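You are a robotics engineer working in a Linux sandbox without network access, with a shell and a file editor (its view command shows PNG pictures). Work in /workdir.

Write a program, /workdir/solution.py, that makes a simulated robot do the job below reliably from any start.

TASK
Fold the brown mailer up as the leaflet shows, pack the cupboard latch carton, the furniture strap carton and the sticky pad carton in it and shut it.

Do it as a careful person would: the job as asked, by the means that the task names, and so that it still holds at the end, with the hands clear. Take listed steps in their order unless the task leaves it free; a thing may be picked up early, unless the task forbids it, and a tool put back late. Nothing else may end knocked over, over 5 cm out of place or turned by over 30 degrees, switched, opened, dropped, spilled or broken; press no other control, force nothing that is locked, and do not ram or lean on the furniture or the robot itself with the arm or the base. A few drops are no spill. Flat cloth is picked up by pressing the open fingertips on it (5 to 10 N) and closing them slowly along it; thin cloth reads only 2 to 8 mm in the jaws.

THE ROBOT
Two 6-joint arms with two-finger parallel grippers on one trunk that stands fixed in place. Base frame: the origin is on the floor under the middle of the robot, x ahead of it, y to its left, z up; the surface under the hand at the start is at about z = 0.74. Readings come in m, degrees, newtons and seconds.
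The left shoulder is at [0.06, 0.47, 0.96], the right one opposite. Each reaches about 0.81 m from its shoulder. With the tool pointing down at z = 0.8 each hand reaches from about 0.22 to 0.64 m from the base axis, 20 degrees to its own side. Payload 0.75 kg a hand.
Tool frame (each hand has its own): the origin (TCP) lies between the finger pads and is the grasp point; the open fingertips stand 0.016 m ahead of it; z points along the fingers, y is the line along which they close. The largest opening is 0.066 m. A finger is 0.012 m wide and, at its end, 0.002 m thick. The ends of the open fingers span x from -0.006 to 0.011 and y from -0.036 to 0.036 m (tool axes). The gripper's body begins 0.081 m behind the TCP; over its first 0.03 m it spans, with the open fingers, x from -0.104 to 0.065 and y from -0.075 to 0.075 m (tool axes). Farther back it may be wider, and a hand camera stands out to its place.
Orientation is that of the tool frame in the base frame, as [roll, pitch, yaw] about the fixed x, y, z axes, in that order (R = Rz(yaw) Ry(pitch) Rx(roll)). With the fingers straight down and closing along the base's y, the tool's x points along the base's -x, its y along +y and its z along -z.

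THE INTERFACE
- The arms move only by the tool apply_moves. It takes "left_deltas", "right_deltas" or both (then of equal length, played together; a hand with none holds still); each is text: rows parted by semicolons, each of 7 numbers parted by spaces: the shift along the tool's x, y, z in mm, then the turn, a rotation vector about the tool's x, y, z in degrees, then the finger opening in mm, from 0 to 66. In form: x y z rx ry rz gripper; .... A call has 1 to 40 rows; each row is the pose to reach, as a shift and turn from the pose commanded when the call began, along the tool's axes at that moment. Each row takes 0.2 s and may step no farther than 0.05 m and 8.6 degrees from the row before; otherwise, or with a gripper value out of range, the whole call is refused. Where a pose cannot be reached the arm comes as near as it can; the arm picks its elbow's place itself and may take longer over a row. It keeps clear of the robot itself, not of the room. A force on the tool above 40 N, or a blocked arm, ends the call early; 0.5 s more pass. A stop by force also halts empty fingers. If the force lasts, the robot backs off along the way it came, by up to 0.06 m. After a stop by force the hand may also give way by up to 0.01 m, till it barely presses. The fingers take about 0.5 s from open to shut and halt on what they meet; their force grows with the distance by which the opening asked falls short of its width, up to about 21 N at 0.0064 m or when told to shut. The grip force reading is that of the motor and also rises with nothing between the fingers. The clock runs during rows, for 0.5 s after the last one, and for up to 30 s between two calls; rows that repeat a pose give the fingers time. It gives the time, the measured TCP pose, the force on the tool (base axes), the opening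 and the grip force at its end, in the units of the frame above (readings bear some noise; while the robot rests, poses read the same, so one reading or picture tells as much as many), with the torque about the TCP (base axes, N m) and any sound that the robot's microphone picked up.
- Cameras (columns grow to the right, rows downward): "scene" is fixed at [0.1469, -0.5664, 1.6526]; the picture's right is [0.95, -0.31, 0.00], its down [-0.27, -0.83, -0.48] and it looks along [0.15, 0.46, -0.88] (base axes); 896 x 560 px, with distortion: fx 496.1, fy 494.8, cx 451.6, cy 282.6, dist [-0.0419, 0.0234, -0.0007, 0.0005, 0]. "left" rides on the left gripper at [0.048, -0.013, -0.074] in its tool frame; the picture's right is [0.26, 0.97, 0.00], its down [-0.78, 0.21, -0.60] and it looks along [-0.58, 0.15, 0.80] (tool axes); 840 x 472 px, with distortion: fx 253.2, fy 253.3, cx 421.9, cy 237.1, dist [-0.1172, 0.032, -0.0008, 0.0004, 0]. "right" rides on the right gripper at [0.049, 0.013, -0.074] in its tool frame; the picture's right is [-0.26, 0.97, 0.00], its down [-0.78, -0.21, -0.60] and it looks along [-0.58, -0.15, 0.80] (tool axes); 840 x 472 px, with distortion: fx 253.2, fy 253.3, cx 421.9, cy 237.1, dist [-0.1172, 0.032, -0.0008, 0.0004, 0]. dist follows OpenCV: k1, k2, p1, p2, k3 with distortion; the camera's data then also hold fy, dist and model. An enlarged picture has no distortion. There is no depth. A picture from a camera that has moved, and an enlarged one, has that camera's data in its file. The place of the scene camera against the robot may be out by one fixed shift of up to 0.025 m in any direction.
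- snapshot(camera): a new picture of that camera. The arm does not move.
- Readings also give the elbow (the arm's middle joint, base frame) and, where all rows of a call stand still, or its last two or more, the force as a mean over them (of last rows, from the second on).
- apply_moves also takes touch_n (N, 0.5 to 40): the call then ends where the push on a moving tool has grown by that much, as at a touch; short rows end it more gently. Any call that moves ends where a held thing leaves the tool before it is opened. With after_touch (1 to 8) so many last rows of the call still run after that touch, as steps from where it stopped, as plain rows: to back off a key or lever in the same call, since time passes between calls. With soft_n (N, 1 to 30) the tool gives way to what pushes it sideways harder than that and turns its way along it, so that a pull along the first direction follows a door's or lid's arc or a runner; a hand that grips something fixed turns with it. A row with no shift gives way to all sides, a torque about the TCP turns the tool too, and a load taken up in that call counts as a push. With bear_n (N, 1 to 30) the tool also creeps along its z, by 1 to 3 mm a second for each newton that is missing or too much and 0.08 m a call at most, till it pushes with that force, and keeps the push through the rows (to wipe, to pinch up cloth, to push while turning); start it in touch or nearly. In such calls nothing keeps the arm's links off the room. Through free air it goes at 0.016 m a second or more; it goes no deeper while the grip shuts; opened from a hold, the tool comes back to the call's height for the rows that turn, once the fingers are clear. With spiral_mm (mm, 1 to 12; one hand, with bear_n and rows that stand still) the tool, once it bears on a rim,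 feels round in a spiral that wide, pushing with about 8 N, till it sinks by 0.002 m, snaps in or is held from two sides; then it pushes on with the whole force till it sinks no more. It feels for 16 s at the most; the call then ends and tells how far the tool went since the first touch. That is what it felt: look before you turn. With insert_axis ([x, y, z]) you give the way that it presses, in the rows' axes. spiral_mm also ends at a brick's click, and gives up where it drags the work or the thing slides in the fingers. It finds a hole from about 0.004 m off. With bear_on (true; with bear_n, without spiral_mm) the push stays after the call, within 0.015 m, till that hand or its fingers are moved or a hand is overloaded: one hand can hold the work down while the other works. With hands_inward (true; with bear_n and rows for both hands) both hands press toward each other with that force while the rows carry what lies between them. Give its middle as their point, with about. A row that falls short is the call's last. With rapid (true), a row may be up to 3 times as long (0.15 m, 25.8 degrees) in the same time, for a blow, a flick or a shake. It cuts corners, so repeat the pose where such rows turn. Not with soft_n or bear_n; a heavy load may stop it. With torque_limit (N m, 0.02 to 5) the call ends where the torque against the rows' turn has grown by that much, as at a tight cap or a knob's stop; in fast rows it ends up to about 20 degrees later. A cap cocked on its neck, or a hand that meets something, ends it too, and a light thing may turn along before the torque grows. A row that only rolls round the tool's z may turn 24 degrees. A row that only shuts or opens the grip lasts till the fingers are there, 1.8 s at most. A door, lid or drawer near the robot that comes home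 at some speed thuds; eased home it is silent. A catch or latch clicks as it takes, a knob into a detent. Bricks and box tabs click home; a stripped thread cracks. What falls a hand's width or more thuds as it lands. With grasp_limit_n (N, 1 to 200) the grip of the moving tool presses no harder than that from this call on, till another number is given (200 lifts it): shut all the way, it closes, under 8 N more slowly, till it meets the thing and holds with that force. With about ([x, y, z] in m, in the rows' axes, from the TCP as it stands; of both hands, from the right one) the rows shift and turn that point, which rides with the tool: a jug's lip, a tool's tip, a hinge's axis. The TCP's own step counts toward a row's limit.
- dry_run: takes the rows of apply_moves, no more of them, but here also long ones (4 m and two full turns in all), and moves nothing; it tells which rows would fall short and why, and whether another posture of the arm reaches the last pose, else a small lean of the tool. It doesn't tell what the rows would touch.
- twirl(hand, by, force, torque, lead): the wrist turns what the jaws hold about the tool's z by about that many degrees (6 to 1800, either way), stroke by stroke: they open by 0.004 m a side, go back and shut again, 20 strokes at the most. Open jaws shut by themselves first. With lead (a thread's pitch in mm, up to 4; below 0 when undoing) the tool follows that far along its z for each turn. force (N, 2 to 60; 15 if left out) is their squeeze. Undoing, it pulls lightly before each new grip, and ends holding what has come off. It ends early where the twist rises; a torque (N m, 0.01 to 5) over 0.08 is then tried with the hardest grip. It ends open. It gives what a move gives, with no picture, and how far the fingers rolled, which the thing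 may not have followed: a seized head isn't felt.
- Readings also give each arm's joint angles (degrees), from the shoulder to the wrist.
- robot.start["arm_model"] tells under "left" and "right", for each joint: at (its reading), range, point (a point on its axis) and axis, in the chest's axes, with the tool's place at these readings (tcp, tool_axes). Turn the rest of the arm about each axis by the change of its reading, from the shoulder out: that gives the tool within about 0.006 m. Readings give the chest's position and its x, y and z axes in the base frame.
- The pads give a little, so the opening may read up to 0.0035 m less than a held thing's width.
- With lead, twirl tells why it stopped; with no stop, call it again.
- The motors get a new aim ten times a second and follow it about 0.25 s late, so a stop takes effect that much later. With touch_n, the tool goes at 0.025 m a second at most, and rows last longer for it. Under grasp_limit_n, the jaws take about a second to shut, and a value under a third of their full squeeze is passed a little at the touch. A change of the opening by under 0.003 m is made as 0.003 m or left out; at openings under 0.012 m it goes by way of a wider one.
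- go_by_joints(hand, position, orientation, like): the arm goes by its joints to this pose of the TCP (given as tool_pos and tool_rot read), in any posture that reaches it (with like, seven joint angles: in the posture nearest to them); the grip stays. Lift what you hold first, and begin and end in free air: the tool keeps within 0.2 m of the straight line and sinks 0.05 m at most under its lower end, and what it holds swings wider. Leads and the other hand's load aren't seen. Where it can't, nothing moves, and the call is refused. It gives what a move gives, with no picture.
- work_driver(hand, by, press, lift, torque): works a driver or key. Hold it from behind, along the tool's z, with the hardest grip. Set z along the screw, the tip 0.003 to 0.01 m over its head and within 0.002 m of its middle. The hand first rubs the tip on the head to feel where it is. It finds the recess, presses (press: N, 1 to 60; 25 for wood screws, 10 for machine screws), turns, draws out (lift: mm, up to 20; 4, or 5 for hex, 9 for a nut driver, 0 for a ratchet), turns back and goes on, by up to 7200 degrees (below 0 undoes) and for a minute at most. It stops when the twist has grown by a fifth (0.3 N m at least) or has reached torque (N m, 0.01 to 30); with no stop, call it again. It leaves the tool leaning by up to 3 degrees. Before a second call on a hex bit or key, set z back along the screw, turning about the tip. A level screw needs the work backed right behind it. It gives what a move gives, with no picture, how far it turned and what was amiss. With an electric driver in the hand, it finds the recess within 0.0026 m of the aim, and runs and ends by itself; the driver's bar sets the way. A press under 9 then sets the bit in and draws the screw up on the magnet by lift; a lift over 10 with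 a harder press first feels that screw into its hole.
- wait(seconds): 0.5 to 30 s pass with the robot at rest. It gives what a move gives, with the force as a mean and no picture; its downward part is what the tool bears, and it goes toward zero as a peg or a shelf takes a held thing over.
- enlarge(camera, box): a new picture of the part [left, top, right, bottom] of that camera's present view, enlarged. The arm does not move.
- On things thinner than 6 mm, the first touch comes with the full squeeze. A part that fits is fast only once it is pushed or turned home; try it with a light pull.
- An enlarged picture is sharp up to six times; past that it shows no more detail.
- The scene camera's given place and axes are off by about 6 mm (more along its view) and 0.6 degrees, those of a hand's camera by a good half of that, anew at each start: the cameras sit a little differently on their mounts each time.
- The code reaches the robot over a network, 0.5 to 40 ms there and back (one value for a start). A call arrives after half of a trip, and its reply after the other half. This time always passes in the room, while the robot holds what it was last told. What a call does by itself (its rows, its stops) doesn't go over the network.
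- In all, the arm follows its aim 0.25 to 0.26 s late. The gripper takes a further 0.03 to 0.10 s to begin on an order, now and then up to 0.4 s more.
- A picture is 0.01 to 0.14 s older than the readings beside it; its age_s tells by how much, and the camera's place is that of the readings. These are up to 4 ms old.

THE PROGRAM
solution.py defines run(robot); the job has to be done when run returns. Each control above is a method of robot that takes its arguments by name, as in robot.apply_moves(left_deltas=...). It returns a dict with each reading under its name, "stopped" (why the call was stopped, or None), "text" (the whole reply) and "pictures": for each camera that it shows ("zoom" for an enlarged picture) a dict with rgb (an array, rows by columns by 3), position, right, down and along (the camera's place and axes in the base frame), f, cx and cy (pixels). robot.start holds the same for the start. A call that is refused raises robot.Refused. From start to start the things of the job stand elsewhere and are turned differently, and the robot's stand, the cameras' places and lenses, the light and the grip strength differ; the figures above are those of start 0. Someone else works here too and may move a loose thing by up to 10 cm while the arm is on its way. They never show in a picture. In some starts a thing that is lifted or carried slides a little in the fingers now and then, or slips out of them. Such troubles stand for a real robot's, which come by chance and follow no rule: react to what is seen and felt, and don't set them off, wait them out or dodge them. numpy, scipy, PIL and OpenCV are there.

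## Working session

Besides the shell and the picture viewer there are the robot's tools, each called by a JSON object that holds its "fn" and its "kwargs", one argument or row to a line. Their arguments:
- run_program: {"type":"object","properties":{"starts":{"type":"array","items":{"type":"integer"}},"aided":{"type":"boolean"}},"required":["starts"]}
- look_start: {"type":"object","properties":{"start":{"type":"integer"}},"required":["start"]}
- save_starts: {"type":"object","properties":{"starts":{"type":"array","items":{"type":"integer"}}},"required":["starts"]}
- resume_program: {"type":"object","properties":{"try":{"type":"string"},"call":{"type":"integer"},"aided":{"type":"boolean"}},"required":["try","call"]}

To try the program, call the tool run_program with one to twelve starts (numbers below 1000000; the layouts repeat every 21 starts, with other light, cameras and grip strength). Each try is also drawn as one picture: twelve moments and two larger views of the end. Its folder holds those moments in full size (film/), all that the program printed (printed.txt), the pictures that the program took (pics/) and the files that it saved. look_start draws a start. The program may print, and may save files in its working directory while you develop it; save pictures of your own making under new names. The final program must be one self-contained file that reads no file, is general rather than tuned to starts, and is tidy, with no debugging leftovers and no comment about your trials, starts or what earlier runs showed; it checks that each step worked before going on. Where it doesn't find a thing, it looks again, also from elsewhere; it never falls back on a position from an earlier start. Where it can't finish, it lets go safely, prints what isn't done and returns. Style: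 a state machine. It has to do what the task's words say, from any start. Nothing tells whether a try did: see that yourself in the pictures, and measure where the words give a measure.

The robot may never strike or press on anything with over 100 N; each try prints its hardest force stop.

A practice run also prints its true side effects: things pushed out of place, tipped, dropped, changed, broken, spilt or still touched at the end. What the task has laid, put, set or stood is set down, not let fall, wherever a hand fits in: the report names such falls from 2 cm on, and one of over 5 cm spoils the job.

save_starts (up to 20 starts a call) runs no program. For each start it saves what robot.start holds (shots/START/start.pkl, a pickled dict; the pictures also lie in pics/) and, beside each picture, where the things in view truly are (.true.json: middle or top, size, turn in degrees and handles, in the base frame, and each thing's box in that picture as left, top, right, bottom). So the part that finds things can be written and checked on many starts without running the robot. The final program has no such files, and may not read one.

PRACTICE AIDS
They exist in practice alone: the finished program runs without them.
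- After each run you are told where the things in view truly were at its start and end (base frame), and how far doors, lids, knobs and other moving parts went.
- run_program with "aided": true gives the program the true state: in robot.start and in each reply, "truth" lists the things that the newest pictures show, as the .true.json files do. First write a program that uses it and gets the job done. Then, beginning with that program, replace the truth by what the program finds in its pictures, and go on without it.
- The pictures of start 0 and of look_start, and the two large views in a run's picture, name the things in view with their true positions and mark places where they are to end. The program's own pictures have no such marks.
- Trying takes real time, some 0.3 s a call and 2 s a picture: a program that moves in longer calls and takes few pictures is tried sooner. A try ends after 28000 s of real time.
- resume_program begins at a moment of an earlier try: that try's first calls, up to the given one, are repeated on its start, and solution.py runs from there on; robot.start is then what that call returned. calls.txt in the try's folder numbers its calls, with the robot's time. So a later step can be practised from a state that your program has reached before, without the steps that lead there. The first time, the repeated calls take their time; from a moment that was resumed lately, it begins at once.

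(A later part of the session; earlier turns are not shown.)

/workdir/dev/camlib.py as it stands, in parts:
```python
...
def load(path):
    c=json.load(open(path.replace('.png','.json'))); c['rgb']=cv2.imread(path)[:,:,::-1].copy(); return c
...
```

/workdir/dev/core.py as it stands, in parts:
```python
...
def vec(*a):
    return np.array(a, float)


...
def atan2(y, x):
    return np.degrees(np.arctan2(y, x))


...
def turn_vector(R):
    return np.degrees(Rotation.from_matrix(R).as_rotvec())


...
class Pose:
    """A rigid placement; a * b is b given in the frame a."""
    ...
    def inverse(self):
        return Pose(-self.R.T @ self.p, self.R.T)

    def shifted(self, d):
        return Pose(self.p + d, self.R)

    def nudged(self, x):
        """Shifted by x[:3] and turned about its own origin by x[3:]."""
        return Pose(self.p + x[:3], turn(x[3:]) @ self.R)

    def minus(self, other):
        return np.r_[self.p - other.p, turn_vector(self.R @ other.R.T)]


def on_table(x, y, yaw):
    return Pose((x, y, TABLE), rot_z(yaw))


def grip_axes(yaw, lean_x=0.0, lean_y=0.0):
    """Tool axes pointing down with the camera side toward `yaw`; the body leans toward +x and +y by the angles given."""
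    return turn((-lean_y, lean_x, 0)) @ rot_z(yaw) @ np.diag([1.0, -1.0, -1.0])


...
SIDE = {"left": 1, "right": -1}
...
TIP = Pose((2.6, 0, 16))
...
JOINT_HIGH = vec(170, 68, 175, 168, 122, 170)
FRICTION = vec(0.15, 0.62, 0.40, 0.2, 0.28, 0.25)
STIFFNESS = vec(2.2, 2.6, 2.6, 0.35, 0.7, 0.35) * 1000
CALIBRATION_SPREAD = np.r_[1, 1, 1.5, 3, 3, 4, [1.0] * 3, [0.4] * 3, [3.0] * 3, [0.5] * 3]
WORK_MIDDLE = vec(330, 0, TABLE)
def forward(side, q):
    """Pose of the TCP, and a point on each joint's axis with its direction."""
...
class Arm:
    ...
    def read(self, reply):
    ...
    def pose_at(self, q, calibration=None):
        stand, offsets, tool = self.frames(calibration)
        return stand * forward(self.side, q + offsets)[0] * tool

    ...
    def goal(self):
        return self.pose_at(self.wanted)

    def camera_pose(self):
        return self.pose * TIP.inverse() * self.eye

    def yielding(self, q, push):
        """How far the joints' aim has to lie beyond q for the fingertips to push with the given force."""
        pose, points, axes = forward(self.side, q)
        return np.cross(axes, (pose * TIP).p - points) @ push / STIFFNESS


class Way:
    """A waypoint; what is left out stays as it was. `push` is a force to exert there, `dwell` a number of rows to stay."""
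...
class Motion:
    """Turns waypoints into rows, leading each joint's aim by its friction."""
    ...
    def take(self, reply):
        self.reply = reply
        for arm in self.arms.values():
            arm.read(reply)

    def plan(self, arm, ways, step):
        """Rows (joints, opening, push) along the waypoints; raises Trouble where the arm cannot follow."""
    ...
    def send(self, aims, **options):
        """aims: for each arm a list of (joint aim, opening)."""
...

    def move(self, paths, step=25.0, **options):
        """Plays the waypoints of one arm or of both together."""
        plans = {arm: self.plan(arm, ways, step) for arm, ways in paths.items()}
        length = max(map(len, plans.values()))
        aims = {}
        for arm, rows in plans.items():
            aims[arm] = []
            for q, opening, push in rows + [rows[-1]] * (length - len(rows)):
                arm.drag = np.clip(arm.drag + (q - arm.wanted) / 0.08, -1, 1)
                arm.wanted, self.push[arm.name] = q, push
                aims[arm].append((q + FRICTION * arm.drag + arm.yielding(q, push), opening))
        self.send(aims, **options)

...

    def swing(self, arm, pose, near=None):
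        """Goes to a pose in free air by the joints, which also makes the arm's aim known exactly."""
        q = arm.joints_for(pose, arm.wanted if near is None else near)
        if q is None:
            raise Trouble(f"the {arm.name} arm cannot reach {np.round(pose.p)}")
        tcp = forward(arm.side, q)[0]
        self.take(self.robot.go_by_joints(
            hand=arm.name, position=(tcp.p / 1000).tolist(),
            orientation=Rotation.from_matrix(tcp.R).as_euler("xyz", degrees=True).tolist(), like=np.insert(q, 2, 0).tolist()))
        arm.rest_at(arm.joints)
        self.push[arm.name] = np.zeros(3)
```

```bash
cd /workdir/dev; cat > fr.py <<'E'
from core import *
import pickle,glob
np.set_printoptions(precision=2,suppress=True,linewidth=170)
def grav(side,q):
    T,P,A=forward(side,q); ms=[(0.8,(P[1]+P[2])/2,2),(0.7,(P[2]+P[3])/2,3),(0.9,T.p-T.R[:,2]*110,6)]
    return np.array([sum(A[j]@np.cross(c-P[j],[0,0,-9.81*m]) for m,c,k in ms if j<k) for j in range(6)])/1000
for f in sorted(glob.glob('../runs/00[89]*/log.pkl')):
    D=pickle.load(open(f,'rb'))
    for h in SIDE:
        d=[x for x in D if x[0]==h]; E=np.array([x[1]-x[2] for x in d]); S=np.array([x[3] for x in d]); G=np.array([grav(SIDE[h],x[2]) for x in d]); st=np.array([x[4] for x in d])
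        print(f,h,len(d))
        for j in range(6):
            A=np.c_[np.ones(len(d)),S[:,j]]; k=np.linalg.lstsq(A,E[:,j])[0]; r=E[:,j]-A@k
            A=np.c_[np.ones(len(d)),S[:,j],G[:,j]-G[:,j].mean(),S[:,j]*(st>10)]; k2=np.linalg.lstsq(A,E[:,j])[0]; r2=E[:,j]-A@k2
            print('  ',j,k,'%.2f'%r.std(),k2,'%.2f'%r2.std(),'g %.1f +-%.1f'%(G[:,j].mean(),G[:,j].std()))
E
python3 fr.py
```

```text
../runs/008_start18/log.pkl left 43
   0 [0.23 0.13] 0.10 [ 0.22  0.16  0.   -0.07] 0.09 g 0.0 +-0.0
   1 [-0.85  0.78] 0.20 [-0.85  0.77 -0.08  0.06] 0.18 g 6.7 +-1.1
   2 [-0.42  0.45] 0.27 [-0.42  0.41 -0.49  0.03] 0.22 g 3.1 +-0.3
   3 [-0.16  0.05] 0.36 [-0.17  0.06  0.71  0.07] 0.36 g -0.1 +-0.1
   4 [0.4  0.17] 0.21 [0.39 0.15 0.29 0.08] 0.21 g 0.1 +-0.1
   5 [0.6  0.11] 0.42 [ 0.61  0.06 -0.    0.16] 0.41 g -0.0 +-0.0
../runs/008_start18/log.pkl right 45
   0 [-0.01  0.15] 0.08 [-0.01  0.16  0.   -0.05] 0.08 g 0.0 +-0.0
   1 [-0.91  0.72] 0.22 [-0.92  0.75 -0.12  0.06] 0.16 g 6.3 +-1.3
   2 [0.55 0.39] 0.27 [0.56 0.38 0.16 0.04] 0.26 g 3.1 +-0.4
   3 [-0.41  0.09] 0.37 [-0.41  0.03 -0.28  0.16] 0.36 g -0.1 +-0.1
   4 [0.02 0.17] 0.26 [ 0.02  0.24  0.44 -0.16] 0.25 g 0.1 +-0.1
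   5 [0.3  0.07] 0.33 [ 0.29 -0.   -0.    0.2 ] 0.31 g -0.0 +-0.0
../runs/008_start8/log.pkl left 43
   0 [-0.22  0.16] 0.12 [-0.23  0.19  0.   -0.1 ] 0.12 g 0.0 +-0.0
   1 [-0.83  0.78] 0.23 [-0.83  0.78 -0.05  0.03] 0.22 g 6.7 +-1.1
   2 [-0.29  0.41] 0.35 [-0.3   0.39 -0.52 -0.06] 0.32 g 3.1 +-0.3
   3 [-0.04  0.09] 0.25 [-0.05  0.09  0.36  0.06] 0.24 g -0.1 +-0.1
   4 [0.14 0.17] 0.28 [ 0.15  0.2   0.21 -0.07] 0.28 g 0.1 +-0.1
   5 [0.34 0.09] 0.33 [ 0.35  0.06 -0.    0.09] 0.33 g 0.0 +-0.0
../runs/008_start8/log.pkl right 45
   0 [0.08 0.15] 0.12 [ 0.09  0.18  0.   -0.08] 0.11 g 0.0 +-0.0
   1 [-0.83  0.75] 0.21 [-0.83  0.77 -0.08  0.03] 0.19 g 6.3 +-1.3
   2 [0.37 0.49] 0.30 [0.37 0.47 0.02 0.07] 0.30 g 3.1 +-0.4
   3 [-0.4   0.19] 0.37 [-0.41  0.14 -1.35  0.14] 0.33 g -0.1 +-0.1
   4 [0.21 0.23] 0.32 [ 0.21  0.3   0.54 -0.15] 0.31 g 0.1 +-0.1
   5 [0.47 0.24] 0.35 [0.45 0.15 0.   0.27] 0.32 g -0.0 +-0.0
```

```bash
cd /workdir/dev; python3 - <<'E'
from core import *
import pickle
np.set_printoptions(precision=2,suppress=True,linewidth=170)
D=pickle.load(open('../runs/008_start8/log.pkl','rb'))
d=[x for x in D if x[0]=='left']; prev=None
for x in d[:24]:
    r=x[1]-x[2]-vec(.16,.78,.42,.15,.2,.15)*x[3]-vec(0,-.85,0,0,0,0)
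    print(x[4],np.round(x[3],1),r, forward(1,x[2]+r)[0].minus(forward(1,x[2])[0]))
E
```

```text
20 [-1.  -1.  -0.4  1.  -1.  -1. ] [-0.35  0.08 -0.25  0.36 -0.05 -0.15] [ 2.6  -0.31  0.86 -0.38  0.09  0.37]
2 [-1. -1.  1.  1. -1. -1.] [-0.2   0.02 -0.27 -0.08  0.09  0.43] [ 2.21  0.03  1.18 -0.06 -0.05  0.56]
4 [-1.  1. -1.  1.  1. -1.] [-0.27  0.18 -0.62 -0.07  0.27  0.46] [ 3.39 -0.57  1.6  -0.09 -0.03  0.62]
20 [-1.  1. -1.  1.  1.  1.] [-0.27 -0.04 -0.15  0.11  0.    0.18] [ 2.1   0.84  1.08 -0.17 -0.05  0.49]
8 [-1. -1.  1.  1. -1. -1.] [-0.27 -0.19 -0.14 -0.03  0.05  0.18] [ 2.39  1.11  2.25 -0.14 -0.2   0.43]
8 [ 1.   1.  -1.  -0.7  1.   1. ] [-0.13 -0.21  0.01 -0.04 -0.2   0.35] [ 1.67  0.29  1.72 -0.18 -0.29  0.5 ]
20 [-1. -1.  1.  1. -1. -1.] [ 0.01  0.4  -0.47 -0.59  0.34  1.41] [ 1.07 -0.49 -1.18  0.11  0.44  0.79]
4 [-1.  1. -1.  1.  1. -1.] [-0.39 -0.16  0.03 -0.38  0.13  0.73] [1.71 2.55 0.77 0.03 0.08 0.75]
4 [-1.  1.  1.  1. -1. -1.] [-0.37 -0.1  -0.07 -0.17  0.02  0.4 ] [ 2.23  1.71  0.9  -0.08 -0.05  0.6 ]
20 [-1. -1. -1.  1.  1.  1.] [-0.21  0.3   0.02 -0.28 -0.05  0.46] [ 0.56  1.97 -2.12  0.33  0.25  0.49]
2 [-1.  -0.8 -1.  -1.   1.   1. ] [-0.13  0.35 -0.3  -0.3   0.34  0.68] [ 0.88  1.11 -1.05  0.34  0.4   0.54]
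2 [-1.  1. -1.  1. -1. -1.] [-0.05 -0.12  0.08 -0.2  -0.17  0.62] [ 0.59  0.76  0.32  0.09 -0.12  0.57]
20 [-1.  1. -1.  1.  1.  1.] [-0.16 -0.13  0.07 -0.24 -0.2   0.63] [ 1.28  1.67  0.51  0.18 -0.16  0.68]
4 [ 1. -1. -1. -1.  1.  1.] [ 0.01 -0.29  0.31 -0.27 -0.37  0.54] [ 0.16  0.88  0.66  0.19 -0.28  0.46]
2 [ 1. -1. -1. -1.  1.  1.] [-0.11 -0.29  0.34 -0.33 -0.18  0.52] [-0.1   2.11  0.47  0.28 -0.1   0.49]
20 [ 1. -1.  1. -1. -1. -1.] [-0.15  0.   -0.22 -0.05  0.12  0.8 ] [ 1.52 -0.25  0.93 -0.06  0.17  0.84]
2 [ 1.  1. -1. -1.  1.  1.] [-0.06  0.01 -0.84 -0.18  0.7   0.66] [ 2.14 -2.4   3.52 -0.13  0.1   0.41]
4 [ 1. -1. -1. -1.  1.  1.] [ 0.1   0.25 -0.22 -0.23 -0.07  0.73] [ 0.48 -1.   -0.79  0.1   0.04  0.47]
4 [ 1.  1.  1.  1. -1.  1.] [-0.17 -0.03 -0.35 -0.12  0.2   0.31] [ 2.09 -0.65  1.76 -0.12 -0.06  0.35]
2 [-1.  1.  1.  1. -1. -1.] [-0.19  0.01 -0.12  0.03 -0.33  0.13] [ 2.46 -0.62  0.73 -0.31 -0.24  0.41]
20 [ 1.  1. -1. -1.  1. -1.] [-0.34  0.7  -1.34  0.14  0.64  0.28] [ 3.71 -0.96 -0.03 -0.06  0.12  0.64]
8 [ 1.  1. -1. -1.  1.  1.] [-0.24  0.28 -0.71  0.23  0.4  -0.04] [ 2.   -0.41  0.89 -0.13  0.18  0.25]
2 [ 1.  -1.   1.  -0.8 -1.   1. ] [-0.32 -0.13 -0.77  0.36  0.45  0.02] [ 2.72 -1.31  5.14 -0.56  0.1   0.42]
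8 [ 1.  -1.   1.  -0.6 -1.   1. ] [-0.31 -0.17 -0.68  0.37  0.43 -0.07] [ 2.56 -1.38  4.99 -0.54  0.12  0.35]
```

```bash
cd /workdir/dev; python3 - <<'E'
s=open('core.py').read()
s=s.replace("""FRICTION = vec(0.15, 0.62, 0.40, 0.2, 0.28, 0.25)
STIFFNESS = vec(2.2, 2.6, 2.6, 0.35, 0.7, 0.35) * 1000
""","""FRICTION = vec(0.16, 0.76, 0.42, 0.14, 0.2, 0.14)
SAG = vec(0, -0.85, 0, 0, 0, 0)
STIFFNESS = vec(4.0, 5.0, 3.6, 0.8, 2.0, 0.8) * 1000
""")
a=s.index("    def move(self, paths"); b=s.index("    def swing(")
s=s[:a]+'''    def move(self, paths, step=25.0, free=True, **options):
        """Plays the waypoints of one arm or of both together; `free` tells that they end without a load."""
        plans = {arm: self.plan(arm, ways, step) for arm, ways in paths.items()}
        length = max(map(len, plans.values()))
        aims = {}
        for arm, rows in plans.items():
            aims[arm] = []
            for q, opening, push in rows + [rows[-1]] * (length - len(rows)):
                arm.drag = np.clip(arm.drag + (q - arm.wanted) / 0.08, -1, 1)
                arm.wanted, self.push[arm.name] = q, push
                aims[arm].append((q + SAG + FRICTION * arm.drag + arm.yielding(q, push), opening))
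        self.send(aims, **options)
        for arm in plans:
            if free and not self.push[arm.name].any():
                arm.aim = arm.aim - 0.6 * np.clip(arm.wanted - arm.joints, -1, 1) * np.abs(arm.drag)

    def settle(self, arm, within=0.7, tries=4):
        """Brings a free arm to its goal by correcting the aim of each joint that is off."""
        for _ in range(tries):
            if np.linalg.norm(arm.pose.p - arm.goal.p) < within:
                return
            error = arm.wanted - arm.joints
            off = np.abs(error) > vec(0.04, 0.04, 0.05, 0.12, 0.08, 0.3)
            arm.drag = np.where(off, np.sign(error), arm.drag)
            self.send({arm: [(np.where(off, arm.wanted + SAG + 0.9 * FRICTION * arm.drag, arm.aim), arm.opening)]})
            arm.aim = arm.aim - 0.8 * off * np.clip(arm.wanted - arm.joints, -1, 1)

'''+s[b:]
open('core.py','w').write(s)
E
cat > vision0.py <<'E'


# ---------------------------------------------------------------- pictures

class View:
    """A picture with the pose and the lens of its camera."""

    def __init__(self, picture, pose=None):
        self.rgb = np.asarray(picture["rgb"])
        axes = np.array([picture["right"], picture["down"], picture["along"]], float).T
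        self.pose = pose or Pose(np.array(picture["position"], float) * 1000, Rotation.from_matrix(axes).as_matrix())
        self.focal = vec(picture["f"], picture.get("fy", picture["f"]))
        self.centre = vec(picture["cx"], picture["cy"])
        self.lens = np.array(picture.get("dist") if picture.get("dist") is not None else np.zeros(5), float)
        self.smooth = cv2.GaussianBlur(self.rgb.astype(np.float32), (0, 0), 0.7)
        self.tan = self.smooth @ np.float32([0.6, 1.0, -1.1])

    def pixels(self, points, pose=None):
        pose = pose or self.pose
        local = (points - pose.p) @ pose.R
        depth = np.maximum(local[..., 2], 1.0)
        x, y = np.clip(local[..., 0] / depth, -3, 3), np.clip(local[..., 1] / depth, -3, 3)
        k1, k2, p1, p2, k3 = self.lens
        r2 = x * x + y * y
        radial = 1 + r2 * (k1 + r2 * (k2 + r2 * k3))
        return np.stack([x * radial + 2 * p1 * x * y + p2 * (r2 + 2 * x * x),
                         y * radial + p1 * (r2 + 2 * y * y) + 2 * p2 * x * y], -1) * self.focal + self.centre

    def inside(self, pixels, margin=3):
        height, width = self.tan.shape
        return ((pixels > margin) & (pixels < vec(width, height) - 1 - margin)).all(-1)

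    def normals(self, points, along, outward, pose=None):
        """Pixels of edge points, and the edges' unit normals in the picture, on the side of `outward`."""
        pixels = self.pixels(points, pose)
        t = self.pixels(points + 0.1 * along, pose) - pixels
        n = np.stack([-t[:, 1], t[:, 0]], 1) / (np.linalg.norm(t, axis=1, keepdims=True) + 1e-12)
        side = np.sum(n * (self.pixels(points + 0.1 * outward, pose) - pixels), 1)
        return pixels, n * np.where(side < 0, -1, 1)[:, None]


def sample(image, pixels):
    flat = pixels.reshape(-1, pixels.shape[-2], 2).astype(np.float32)
    values = cv2.remap(image, flat, None, cv2.INTER_LINEAR, borderMode=cv2.BORDER_REPLICATE)
    return values.reshape(pixels.shape[:-1] + image.shape[2:])


def seek_steps(image, pixels, normals, radius, bright):
    """Where along each normal the image steps down from above `bright`, and by how much."""
    s = np.arange(-radius - 2, radius + 2.01, 0.5)
    v = sample(image, pixels[:, None] + normals[:, None] * s[:, None])
    drop, s = (v[:, 2:-6] - v[:, 6:-2]) * (v[:, :-8] > bright), s[4:-4]
    k = np.clip(np.argmax(drop * np.exp(-0.7 * (s / radius) ** 2), 1), 1, len(s) - 2)
    before, peak, after = (drop[np.arange(len(k)), k + i] for i in (-1, 0, 1))
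    curve = np.minimum(before - 2 * peak + after, -1e-6)
    return s[k] + 0.5 * np.clip(0.5 * (before - after) / curve, -1, 1), peak


def robust_step(J, offsets, noise, prior, x):
    """One step of a robust linear fit, drawn toward x = 0 by the information `prior`."""
    step = np.zeros(len(x))
    for i in range(8):
        weights = (1 + ((offsets - J @ step) / noise) ** 2) ** (-1 if i < 3 else -2) / noise ** 2
        information = (J * weights[:, None]).T @ J
        step = np.linalg.solve(information + prior, (J * weights[:, None]).T @ offsets - prior @ x)
    return step, offsets - J @ step, information


def along_edges(corners, step, shortest=4.5):
    """Points along a polyline, with its direction at each."""
    points, directions = [], []
    for a, b in zip(corners[:-1], corners[1:]):
        length = np.linalg.norm(b - a)
        count = max(1, int(length / step)) if length >= shortest else 0
        points += [a + (b - a) * (i + 0.5) / count for i in range(count)]
        directions += [(b - a) / length] * count
    return np.reshape(points, (-1, len(corners[0]))), np.reshape(directions, (-1, len(corners[0])))


def fit_camera(view, pose, points, along, outward, spread, radii):
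    """Moves the camera till the edges given lie on steps from tan to dark; gives its pose, the edges met and their information."""
    bright, x, prior = np.percentile(view.tan, 97), np.zeros(6), np.diag(1 / np.asarray(spread, float) ** 2)
    for radius in radii:
        now = pose.nudged(x)
        pixels, normals = view.normals(points, along, outward, now)
        seen = np.flatnonzero(view.inside(pixels))
        if len(seen) < 20:
            return pose, 0, 1, np.zeros((6, 6))
        offsets, strength = seek_steps(view.tan, pixels[seen], normals[seen], radius, 0.7 * bright)
        seen, offsets = seen[strength > 0.12 * bright], offsets[strength > 0.12 * bright]
        J = np.stack([np.sum((view.pixels(points[seen], now.nudged(0.01 * e)) - pixels[seen]) * normals[seen], 1) / 0.01
                      for e in np.eye(6)], 1)
        step, rest, information = robust_step(J, offsets, max(0.5, radius / 5), prior, x)
        x += step
    return pose.nudged(x), int((np.abs(rest) < 1).sum()), max(len(rest), 1), information


# ---------------------------------------------------------------- hand cameras against the fingers

def finger_edges(width):
    """Points on the open fingers' outline as the hand camera sees it, in the tool's frame."""
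    lines = [((7.5, 0, 16), (-2.3, -0.1, 15.6), (0, 1, 0)),
             ((-2.3, -0.1, 15.6), (-13.0, 2.9, -13.6), (1, 0, 0)),
             ((7.6, 1.7, 15.9), (12.0, 11.8, -6.7), (-1, 0, 0))]
    parts = []
    for mirror in (vec(1, 1, 1), vec(1, -1, 1)):
        for a, b, inward in lines:
            points, along = along_edges((np.array([a, b]) + (0, width / 2, 0)) * mirror, 1.0)
            parts.append((points[1:-1], along[1:-1], np.tile(inward * mirror, (len(points) - 2, 1))))
    return [np.vstack(p) for p in zip(*parts)]


def fit_eye(arm, view):
    """Finds the hand camera's true place on the gripper from the open fingers, seen against the card."""
    points, along, inward = finger_edges(arm.width)
    coarse = cv2.GaussianBlur(view.tan, (0, 0), 3)

    def contrast(shift):
        pixels, normals = view.normals(points[::3], along[::3], inward[::3], arm.eye.shifted(shift))
        v = sample(coarse, np.stack([pixels - 3 * normals, pixels + 3 * normals], 1))
        return np.mean(v[:, 0] - v[:, 1])

    shifts = [arm.eye.R @ (a, b, c) for a in range(-10, 11, 2) for b in range(-10, 11, 2) for c in range(-16, 17, 4)]
    start = arm.eye.shifted(max(shifts, key=contrast))
    eye, met, tried, _ = fit_camera(view, start, points, along, inward, [5] * 3 + [0.15] * 3, (8, 5, 3, 2, 2))
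    return (eye, met) if met > 0.6 * len(points) else (None, met)


# ---------------------------------------------------------------- the flat blank

CARD = 2.8
HALF_OUTLINE = np.array([
    (-115, 0), (-117.5, 7), (-125.4, 10.5), (-125.4, 90.7), (-123.1, 90.7), (-121.7, 116), (-107.9, 141.5), (-63, 141.5),
    (-59.6, 138), (-59.6, 93), (-57.9, 96), (-57.9, 163.5), (-53.6, 163.5), (-51, 234.8), (51, 234.8), (53.6, 163.5),
    (57.9, 163.5), (57.9, 96), (59.6, 93), (59.6, 138), (63, 141.5), (107.9, 141.5), (121.7, 116), (123.1, 90.7),
    (125.8, 90.7), (125.8, 82.5), (128.5, 82.5), (129, 90), (132.5, 100), (146, 119), (160, 131.5), (174, 141), (207.3, 141),
    (228, 82.5), (235.3, 82.5), (235.3, 77), (278, 77), (288, 74), (295, 67), (297.5, 57), (297.5, 0)])
OUTLINE = np.vstack([HALF_OUTLINE, (HALF_OUTLINE * (1, -1))[-2::-1]])
SLOT = np.array([(17.8, 83.7), (41.3, 83.7), (41.3, 88.5), (17.8, 88.5), (17.8, 83.7)])
SLOTS = [(SLOT * (a, b))[::a * b] for a in (1, -1) for b in (1, -1)]


def blank_edges():
    points, along = (np.vstack(p) for p in zip(*(along_edges(line, 4.0) for line in [OUTLINE] + SLOTS)))
    keep = ~((np.abs(points[:, 1]) > 234) & (np.abs(np.abs(points[:, 0]) - 29.5) < 12.5))
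    along = np.c_[along, np.zeros(len(along))][keep]
    return np.c_[points, np.full(len(points), CARD)][keep], along, np.cross(Z, along)


BLANK_EDGES = blank_edges()


def camera_over_blank(view, blank, spread=(10, 10, 10, 3.5, 3.5, 3.5), radii=(30, 30, 22, 16, 12, 8, 6, 4, 3, 3, 3)):
    """The camera's pose in the flat blank's frame, with the fit's information, or None."""
    pose, met, tried, information = fit_camera(view, blank.inverse() * view.pose, *BLANK_EDGES, spread, radii)
    return (pose, information) if met >= 120 and met > 0.8 * tried else None


def calibrate(arms, sights, blank):
    """Fits both arms' errors and the blank's place to the sights: (arm, joints, camera pose over the blank, information)."""
    floor = np.diag(np.repeat([0.3, 0.07], 3) ** 2)
    weights = [np.linalg.cholesky(np.linalg.inv(np.linalg.inv(s[3] + 1e-6 * np.eye(6)) + floor)).T for s in sights]

    def misfits(x):
        flat = on_table(*x[36:]).inverse()
        return np.array([w @ (flat * arm.pose_at(q, x[:18] if arm is arms[0] else x[18:36]) * TIP.inverse() * arm.eye).minus(seen)
                         for (arm, q, seen, _), w in zip(sights, weights)])

    def costs(x):
        return np.r_[misfits(x).ravel(), x[:36] / np.tile(CALIBRATION_SPREAD, 2)]

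    x = np.r_[arms[0].calibration, arms[1].calibration, blank.p[:2], atan2(blank.R[1, 0], blank.R[0, 0])]
    x = least_squares(costs, x, method="lm").x
    x = least_squares(costs, x, loss="soft_l1", f_scale=2.5).x
    arms[0].calibration, arms[1].calibration = x[:18], x[18:36]
    return on_table(*x[36:]), np.sqrt((misfits(x) ** 2).mean(1))
E
cat > devtools.py <<'E'


# ---- development helpers
import pickle, time, os, json
np.set_printoptions(precision=2, suppress=True, linewidth=170)
LOG = []


def rep(m, arm, tag='', frame=None):
    p = arm.pose.p if frame is None else frame.inverse()(arm.pose.p)
    print(tag, arm.name[0], 't%.1f' % m.reply['t'], 'tip', np.round(p, 1), 'err', np.round(arm.pose.minus(arm.goal)[:3], 1), 'F', arm.force, 'w%.1f' % arm.width)


class Counted:
    def __init__(s, robot, n=0):
        s.robot, s.n, s.start, s.Refused, s.truth = robot, n, robot.start, robot.Refused, {}
        s.note(robot.start)
    def note(s, r):
        s.fresh = set()
        for t in r.get('truth') or []:
            s.truth[t['name'].replace('brown mailer ', '')] = t; s.fresh.add(t['name'].replace('brown mailer ', ''))
    def __getattr__(s, name):
        def call(**kw):
            s.n += 1
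            r = getattr(s.robot, name)(**kw)
            if r.get('pictures'): s.note(r)
            for k in ('sound', 'sounds', 'heard'):
                if k in r: print('SOUND', r[k])
            return r
        return call


def checkpoint(m, name, **extra):
    m.take(m.robot.wait(seconds=0.5))
    pickle.dump(dict(n=m.robot.n, arms={k: {a: (v.__dict__ if isinstance(v, Pose) else v) for a, v in A.__dict__.items()} for k, A in m.arms.items()}, push=m.push,
                     extra={k: (v.__dict__ if isinstance(v, Pose) else v) for k, v in extra.items()}), open(f'ck_{name}.pkl', 'wb'))
    print('CHECKPOINT', name, 'call', m.robot.n)


def restore(robot, path):
    d = pickle.load(open(path, 'rb'))
    m = Motion(Counted(robot, d['n']))
    un = lambda v: Pose(v['p'], v['R']) if isinstance(v, dict) and set(v) == {'p', 'R'} else v
    for k, A in m.arms.items():
        now = A.joints
        A.__dict__.update({a: un(v) for a, v in d['arms'][k].items()})
        if abs(now - A.joints).max() > .2: print('MISMATCH', now - A.joints)
    m.push = d['push']
    return m, {k: un(v) for k, v in d['extra'].items()}


def shot(m, arm, tag=''):
    r = m.robot.snapshot(camera=arm.name)
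    v = View(r['pictures'][arm.name], arm.camera_pose())
    logpic(m, r['pictures'][arm.name], v.pose, tag, arm.name)
    return v


def logpic(m, pic, pose, tag, cam):
    LOG.append(dict(tag=tag, cam=cam, pic=pic, pose=(pose.p, pose.R), truth={k: m.robot.truth[k] for k in m.robot.fresh}, hands={k: (A.pose.p, A.pose.R, A.width) for k, A in m.arms.items()}))
    pickle.dump(LOG[-1], open('pic%03d.pkl' % len(LOG), 'wb'))


def angles(m):
    T = m.robot.truth; sh = lambda k: ''.join(w[0] for w in k.split()) if ' ' in k else k
    b = T.get('brown mailer')
    return ' '.join('%s=%d' % (sh(k), T[k]['now']) for k in sorted(m.robot.fresh) if 'now' in T[k] and abs(T[k]['now']) > 0.5) + (' | base %s %s tilt %s' % (b['centre'], b['yaw'] + 90, b['tilt']) if 'brown mailer' in m.robot.fresh else '')


SCENE = []


def film(m, P, size=420, tag=''):
    if not SCENE: SCENE.append(View(m.robot.snapshot(camera='scene')['pictures']['scene']))
    v = SCENE[0]; c = v.pixels(np.array(P, float)); w = size / np.linalg.norm(P - v.pose.p) * v.focal[0] / 2
    r = m.robot.enlarge(camera='scene', box=[int(x) for x in (c[0] - w, c[1] - w * .625, c[0] + w, c[1] + w * .625)])
    im = np.ascontiguousarray(r['pictures']['zoom']['rgb'][:, :, ::-1])
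    logpic(m, r['pictures']['zoom'], v.pose, tag, 'scene')
    cv2.imwrite('f%03d_%s.png' % (len(LOG), tag), im)
    print('  [%d %s]' % (len(LOG), tag), angles(m))
E
cat > e1.py <<'E'
def run(robot):
    robot=Counted(robot); m=Motion(robot); L,R=m.arms['left'],m.arms['right']
    t=robot.truth['brown mailer']; blank=on_table(t['centre'][0]*1000,t['centre'][1]*1000,t['yaw']+90)
    m.swing(R,Pose((300,-400,940),grip_axes(180)))
    sights=[]
    for A,s in ((L,1),(R,-1)):
        for k,(x,y,z,yaw,lx,ly) in enumerate([(340,90,830,120,0,5),(300,60,880,170,-5,0),(380,40,800,130,-15,20),(300,120,790,90,0,25),(400,120,840,60,15,0),(440,80,800,10,10,10),(280,30,800,190,15,5),(350,160,870,100,0,-15),(330,60,790,40,-10,15)]):
            P=Pose((x,y*s+blank.p[1]/2,z),grip_axes(s*yaw,lx,s*ly))
            try: m.move({A:[Way(P,66)]},step=35)
            except Trouble as e: print(k,e); continue
            rep(m,A); m.settle(A); rep(m,A,'    s')
            v=shot(m,A)
            if k==0:
                eye,met=fit_eye(A,v); print('eye',met,eye.p,turn_vector(eye.R@A.eye.R.T)); A.eye=eye; v.pose=A.camera_pose()
            f=camera_over_blank(v,blank)
            if f: sights.append((A,A.joints.copy(),*f))
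            else: print('no fit',k)
        m.move({A:[Pose((330,300*s,900),grip_axes(140*s))]},step=35)
    blank,mis=calibrate([L,R],sights,blank); print(blank.p,atan2(blank.R[1,0],blank.R[0,0]),mis,L.calibration,R.calibration,sep='\n')
    checkpoint(m,'cal',blank=blank)
E
cat core.py vision0.py devtools.py e1.py > ../solution.py
```

```text
(no output)
```

{"fn": "run_program", "kwargs": {
  "starts": [2],
  "aided": true
}}

```text
start 2: the program ran to its end; ended at 94 s after 95 calls; force stops 0; side effects: none; picture: runs/009_start2/film.png
truly, at the start (base frame, m): brown mailer middle [0.323, -0.035, 0.741], turned -109.0 degrees; cupboard latch carton middle [0.394, 0.347, 0.748], turned -29.0 degrees; brown mailer inside top [0.327, -0.036, 0.743], turned -109.0 degrees; furniture strap carton middle [0.433, -0.279, 0.748], turned 149.0 degrees; sticky pad carton middle [0.417, -0.375, 0.748], turned 26.0 degrees; brown mailer left front ear middle [0.275, 0.103, 0.741], turned to -0.0 degrees (shut 90.0, open 0.0); brown mailer left outer wall middle [0.364, 0.087, 0.741], turned to -0.0 degrees (shut 90.0, open 0.0); brown mailer front wall middle [0.237, -0.006, 0.741], turned to 0.0 degrees (shut 90.0, open 0.0); brown mailer left wall top middle [0.376, 0.123, 0.741], turned to 0.0 degrees (shut 90.0, open 0.0); brown mailer left inner wall middle [0.388, 0.158, 0.741], turned to 0.0 degrees (shut 90.0, open 0.0); brown mailer right inner wall middle [0.258, -0.227, 0.741], turned to 0.0 degrees (shut 90.0, open 0.0); brown mailer right wall top middle [0.27, -0.192, 0.741], turned to 0.0 degrees (shut 90.0, open 0.0); brown mailer right back ear middle [0.371, -0.172, 0.741], turned to 0.0 degrees (shut 90.0, open 0.0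); brown mailer right outer wall middle [0.282, -0.156, 0.741], turned to -0.0 degrees (shut 90.0, open 0.0); brown mailer left back ear middle [0.445, 0.046, 0.741], turned to 0.0 degrees (shut 90.0, open 0.0); brown mailer right lid wing middle [0.459, -0.194, 0.741], turned to 0.0 degrees (shut 90.0, open 0.0)
truly, at the end (base frame, m): brown mailer middle [0.323, -0.035, 0.741], turned -109.0 degrees; cupboard latch carton middle [0.394, 0.347, 0.748], turned -29.0 degrees; brown mailer inside top [0.327, -0.036, 0.743], turned -109.0 degrees; furniture strap carton middle [0.433, -0.279, 0.748], turned 149.0 degrees; sticky pad carton middle [0.417, -0.375, 0.748], turned 26.0 degrees; brown mailer right inner wall middle [0.258, -0.227, 0.741], turned to 0.0 degrees (shut 90.0, open 0.0); brown mailer right wall top middle [0.27, -0.192, 0.741], turned to 0.0 degrees (shut 90.0, open 0.0); brown mailer right back ear middle [0.371, -0.172, 0.741], turned to 0.0 degrees (shut 90.0, open 0.0); brown mailer right outer wall middle [0.282, -0.156, 0.741], turned to -0.0 degrees (shut 90.0, open 0.0); brown mailer left inner wall middle [0.388, 0.158, 0.741], turned to 0.0 degrees (shut 90.0, open 0.0); brown mailer right lid wing middle [0.459, -0.194, 0.741], turned to 0.0 degrees (shut 90.0, open 0.0); brown mailer left wall top middle [0.376, 0.123, 0.741], turned to 0.0 degrees (shut 90.0, open 0.0); brown mailer left front ear middle [0.275, 0.103, 0.741], turned to -0.0 degrees (shut 90.0, open 0.0); brown mailer left outer wall middle [0.364, 0.087, 0.741], turned to -0.0 degrees (shut 90.0, open 0.0); brown mailer right front ear middle [0.201, -0.115, 0.741], turned to -0.0 degrees (shut 90.0, open 0.0); brown mailer back wall middle [0.409, -0.064, 0.741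], turned to -0.0 degrees (shut 90.0, open 0.0)
truly, parts that move: brown mailer left front ear turns from 90 (shut) to 0 (open) degrees: -0 at the start, -0 to -0 on the way, -0 at the end; brown mailer left outer wall turns from 90 (shut) to 0 (open) degrees: -0 at the start, -0 to -0 on the way, -0 at the end; brown mailer front wall turns from 90 (shut) to 0 (open) degrees: 0 at the start, 0 to 0 on the way, 0 at the end; brown mailer left wall top turns from 90 (shut) to 0 (open) degrees: 0 at the start, 0 to 0 on the way, 0 at the end; brown mailer left inner wall turns from 90 (shut) to 0 (open) degrees: 0 at the start, 0 to 0 on the way, 0 at the end; brown mailer right inner wall turns from 90 (shut) to 0 (open) degrees: 0 at the start, 0 to 0 on the way, 0 at the end; brown mailer right wall top turns from 90 (shut) to 0 (open) degrees: 0 at the start, 0 to 0 on the way, 0 at the end; brown mailer right back ear turns from 90 (shut) to 0 (open) degrees: 0 at the start, 0 to 0 on the way, 0 at the end
0.5] F [-2.9  3.1  2.2] w66.0
 l t21.7 tip [400.5 102.  838.5] err [ 0.5 -0.5 -1.5] F [-4.3  5.1  0.6] w66.0
    s l t24.6 tip [398.9 102.7 839.4] err [-1.1  0.2 -0.6] F [ 1.4 -1.6 -2.4] w66.0
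 l t27.0 tip [442.1  61.1 804.7] err [ 2.1 -1.4  4.7] F [-4.8  4.7  0.5] w66.0
    s l t29.9 tip [438.3  63.9 797.8] err [-1.7  1.4 -2.2] F [ 1.6 -2.5  0.9] w66.0
6 the left arm cannot reach [280.  12. 800.]
 l t33.5 tip [349.8 144.1 869.7] err [-0.2  1.6 -0.3] F [ 3.4 -4.6 -1.4] w66.0
    s l t36.5 tip [349.4 144.5 867.5] err [-0.6  2.  -2.5] F [-1.9  3.7  0.7] w66.0
 l t39.3 tip [330.4  41.9 789.6] err [ 0.4 -0.6 -0.4] F [-0.8 -0.4  1.8] w66.0
    s l t42.4 tip [330.3  42.6 790. ] err [ 0.3  0.1 -0. ] F [ 3.5 -4.  -2.3] w66.0
 r t48.8 tip [ 339.9 -111.4  832.4] err [-0.1 -3.9  2.4] F [-4.1 -3.8  0. ] w66.0
    s r t51.7 tip [ 339.6 -107.8  829.2] err [-0.4 -0.3 -0.8] F [-3.6 -4.1  0.1] w66.0
eye 114 [ 46.45  12.64 -73.41] [ 0.16 -0.05 -0.2 ]
 r t54.1 tip [300.3 -78.2 880. ] err [ 0.3 -0.7  0. ] F [ 0.1 -0.3 -2.4] w66.0
    s r t56.3 tip [299.9 -78.  879.8] err [-0.1 -0.5 -0.2] F [ 3.6  5.3 -1.4] w66.0
 r t58.3 tip [381.5 -59.3 800.2] err [ 1.5 -1.8  0.2] F [1.4 0.8 1.7] w66.0
    s r t61.3 tip [381.5 -57.8 800.4] err [ 1.5 -0.3  0.4] F [ 3.5  4.8 -3. ] w66.0
 r t63.2 tip [ 302.4 -135.   792.5] err [2.4 2.5 2.5] F [ 2.9  2.8 -4. ] w66.0
    s r t66.3 tip [ 299.5 -137.7  789.8] err [-0.5 -0.2 -0.2] F [-2.5 -2.3  1. ] w66.0
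 r t68.5 tip [ 401.  -137.8  838.7] err [ 1.  -0.3 -1.3] F [-5.6 -4.1 -0.6] w66.0
    s r t71.4 tip [ 400.  -137.3  838.9] err [ 0.   0.2 -1.1] F [ 6.6  4.5 -1.7] w66.0
 r t73.9 tip [440.1 -96.7 801.9] err [0.1 0.8 1.9] F [-6.2 -3.6  0.3] w66.0
    s r t76.8 tip [ 440.6 -100.1  798.7] err [ 0.6 -2.6 -1.3] F [ 5.1  3.5 -2.1] w66.0
6 the right arm cannot reach [280. -48. 800.]
 r t80.4 tip [ 349.6 -179.1  869.9] err [-0.4 -1.6 -0.1] F [ 3.6  4.1 -1. ] w66.0
    s r t82.6 tip [ 350.2 -177.2  870.2] err [0.2 0.3 0.2] F [-0.1  0.4  1.5] w66.0
 r t85.4 tip [329.6 -78.6 789.3] err [-0.4 -1.1 -0.7] F [0.7 0.9 1.8] w66.0
    s r t88.5 tip [330.9 -77.1 791. ] err [0.9 0.4 1. ] F [ 1.5  0.8 -3.7] w66.0
[319.27 -31.73 740.  ]
-18.206184761111555
[1.41 0.74 0.45 0.79 0.63 1.12 1.09 0.94 1.08 0.86 0.52 0.6  0.63 0.62 0.79]
[ 1.15  0.7   0.13 -5.17  1.03  7.22  0.29  0.3  -0.01  0.   -0.1  -0.06  0.17 -3.78  0.43  0.46 -0.82  0.14]
[ 1.61  0.69 -0.43 -3.58  0.01  0.28  0.37 -0.26 -0.53  0.02 -0.24  0.   -0.17  3.78  1.39  0.05 -0.17 -0.14]
CHECKPOINT cal call 95
```

```bash
cd /workdir/runs/009*/; cut -c1-100 printed.txt | head -22; tail -2 calls.txt
```

```text
 l t4.0 tip [340.4  72.3 834.5] err [ 0.4 -0.2  4.5] F [-0.3  1.3  1. ] w66.0
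    s l t6.2 tip [340.2  72.8 830. ] err [ 0.2  0.3 -0. ] F [-3.   4.2  0.4] w66.0
eye 77 [ 48.4  -11.49 -78.23] [ 0.03 -0.01  0.  ]
 l t8.5 tip [299.1  41.9 881. ] err [-0.9 -0.6  1. ] F [-2.2  5.6 -0.1] w66.0
    s l t11.4 tip [299.4  42.6 879.3] err [-0.6  0.1 -0.7] F [ 0.3 -0.9 -3.4] w66.0
 l t13.4 tip [382.   22.8 800.9] err [2.  0.3 0.9] F [0.5 0.3 1.7] w66.0
    s l t16.3 tip [381.   22.  801.1] err [ 1.  -0.5  1.1] F [-0.3  0.  -2.5] w66.0
no fit 2
 l t18.3 tip [302. 102. 791.] err [ 2.  -0.5  1. ] F [ 2.8 -4.3 -3.3] w66.0
    s l t19.8 tip [300.3 102.8 790.5] err [0.3 0.3 0.5] F [-2.9  3.1  2.2] w66.0
 l t21.7 tip [400.5 102.  838.5] err [ 0.5 -0.5 -1.5] F [-4.3  5.1  0.6] w66.0
    s l t24.6 tip [398.9 102.7 839.4] err [-1.1  0.2 -0.6] F [ 1.4 -1.6 -2.4] w66.0
 l t27.0 tip [442.1  61.1 804.7] err [ 2.1 -1.4  4.7] F [-4.8  4.7  0.5] w66.0
    s l t29.9 tip [438.3  63.9 797.8] err [-1.7  1.4 -2.2] F [ 1.6 -2.5  0.9] w66.0
6 the left arm cannot reach [280.  12. 800.]
 l t33.5 tip [349.8 144.1 869.7] err [-0.2  1.6 -0.3] F [ 3.4 -4.6 -1.4] w66.0
    s l t36.5 tip [349.4 144.5 867.5] err [-0.6  2.  -2.5] F [-1.9  3.7  0.7] w66.0
 l t39.3 tip [330.4  41.9 789.6] err [ 0.4 -0.6 -0.4] F [-0.8 -0.4  1.8] w66.0
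    s l t42.4 tip [330.3  42.6 790. ] err [ 0.3  0.1 -0. ] F [ 3.5 -4.  -2.3] w66.0
 r t48.8 tip [ 339.9 -111.4  832.4] err [-0.1 -3.9  2.4] F [-4.1 -3.8  0. ] w66.0
    s r t51.7 tip [ 339.6 -107.8  829.2] err [-0.4 -0.3 -0.8] F [-3.6 -4.1  0.1] w66.0
eye 114 [ 46.45  12.64 -73.41] [ 0.16 -0.05 -0.2 ]
94 92.4 s apply_moves
95 94.2 s wait
```

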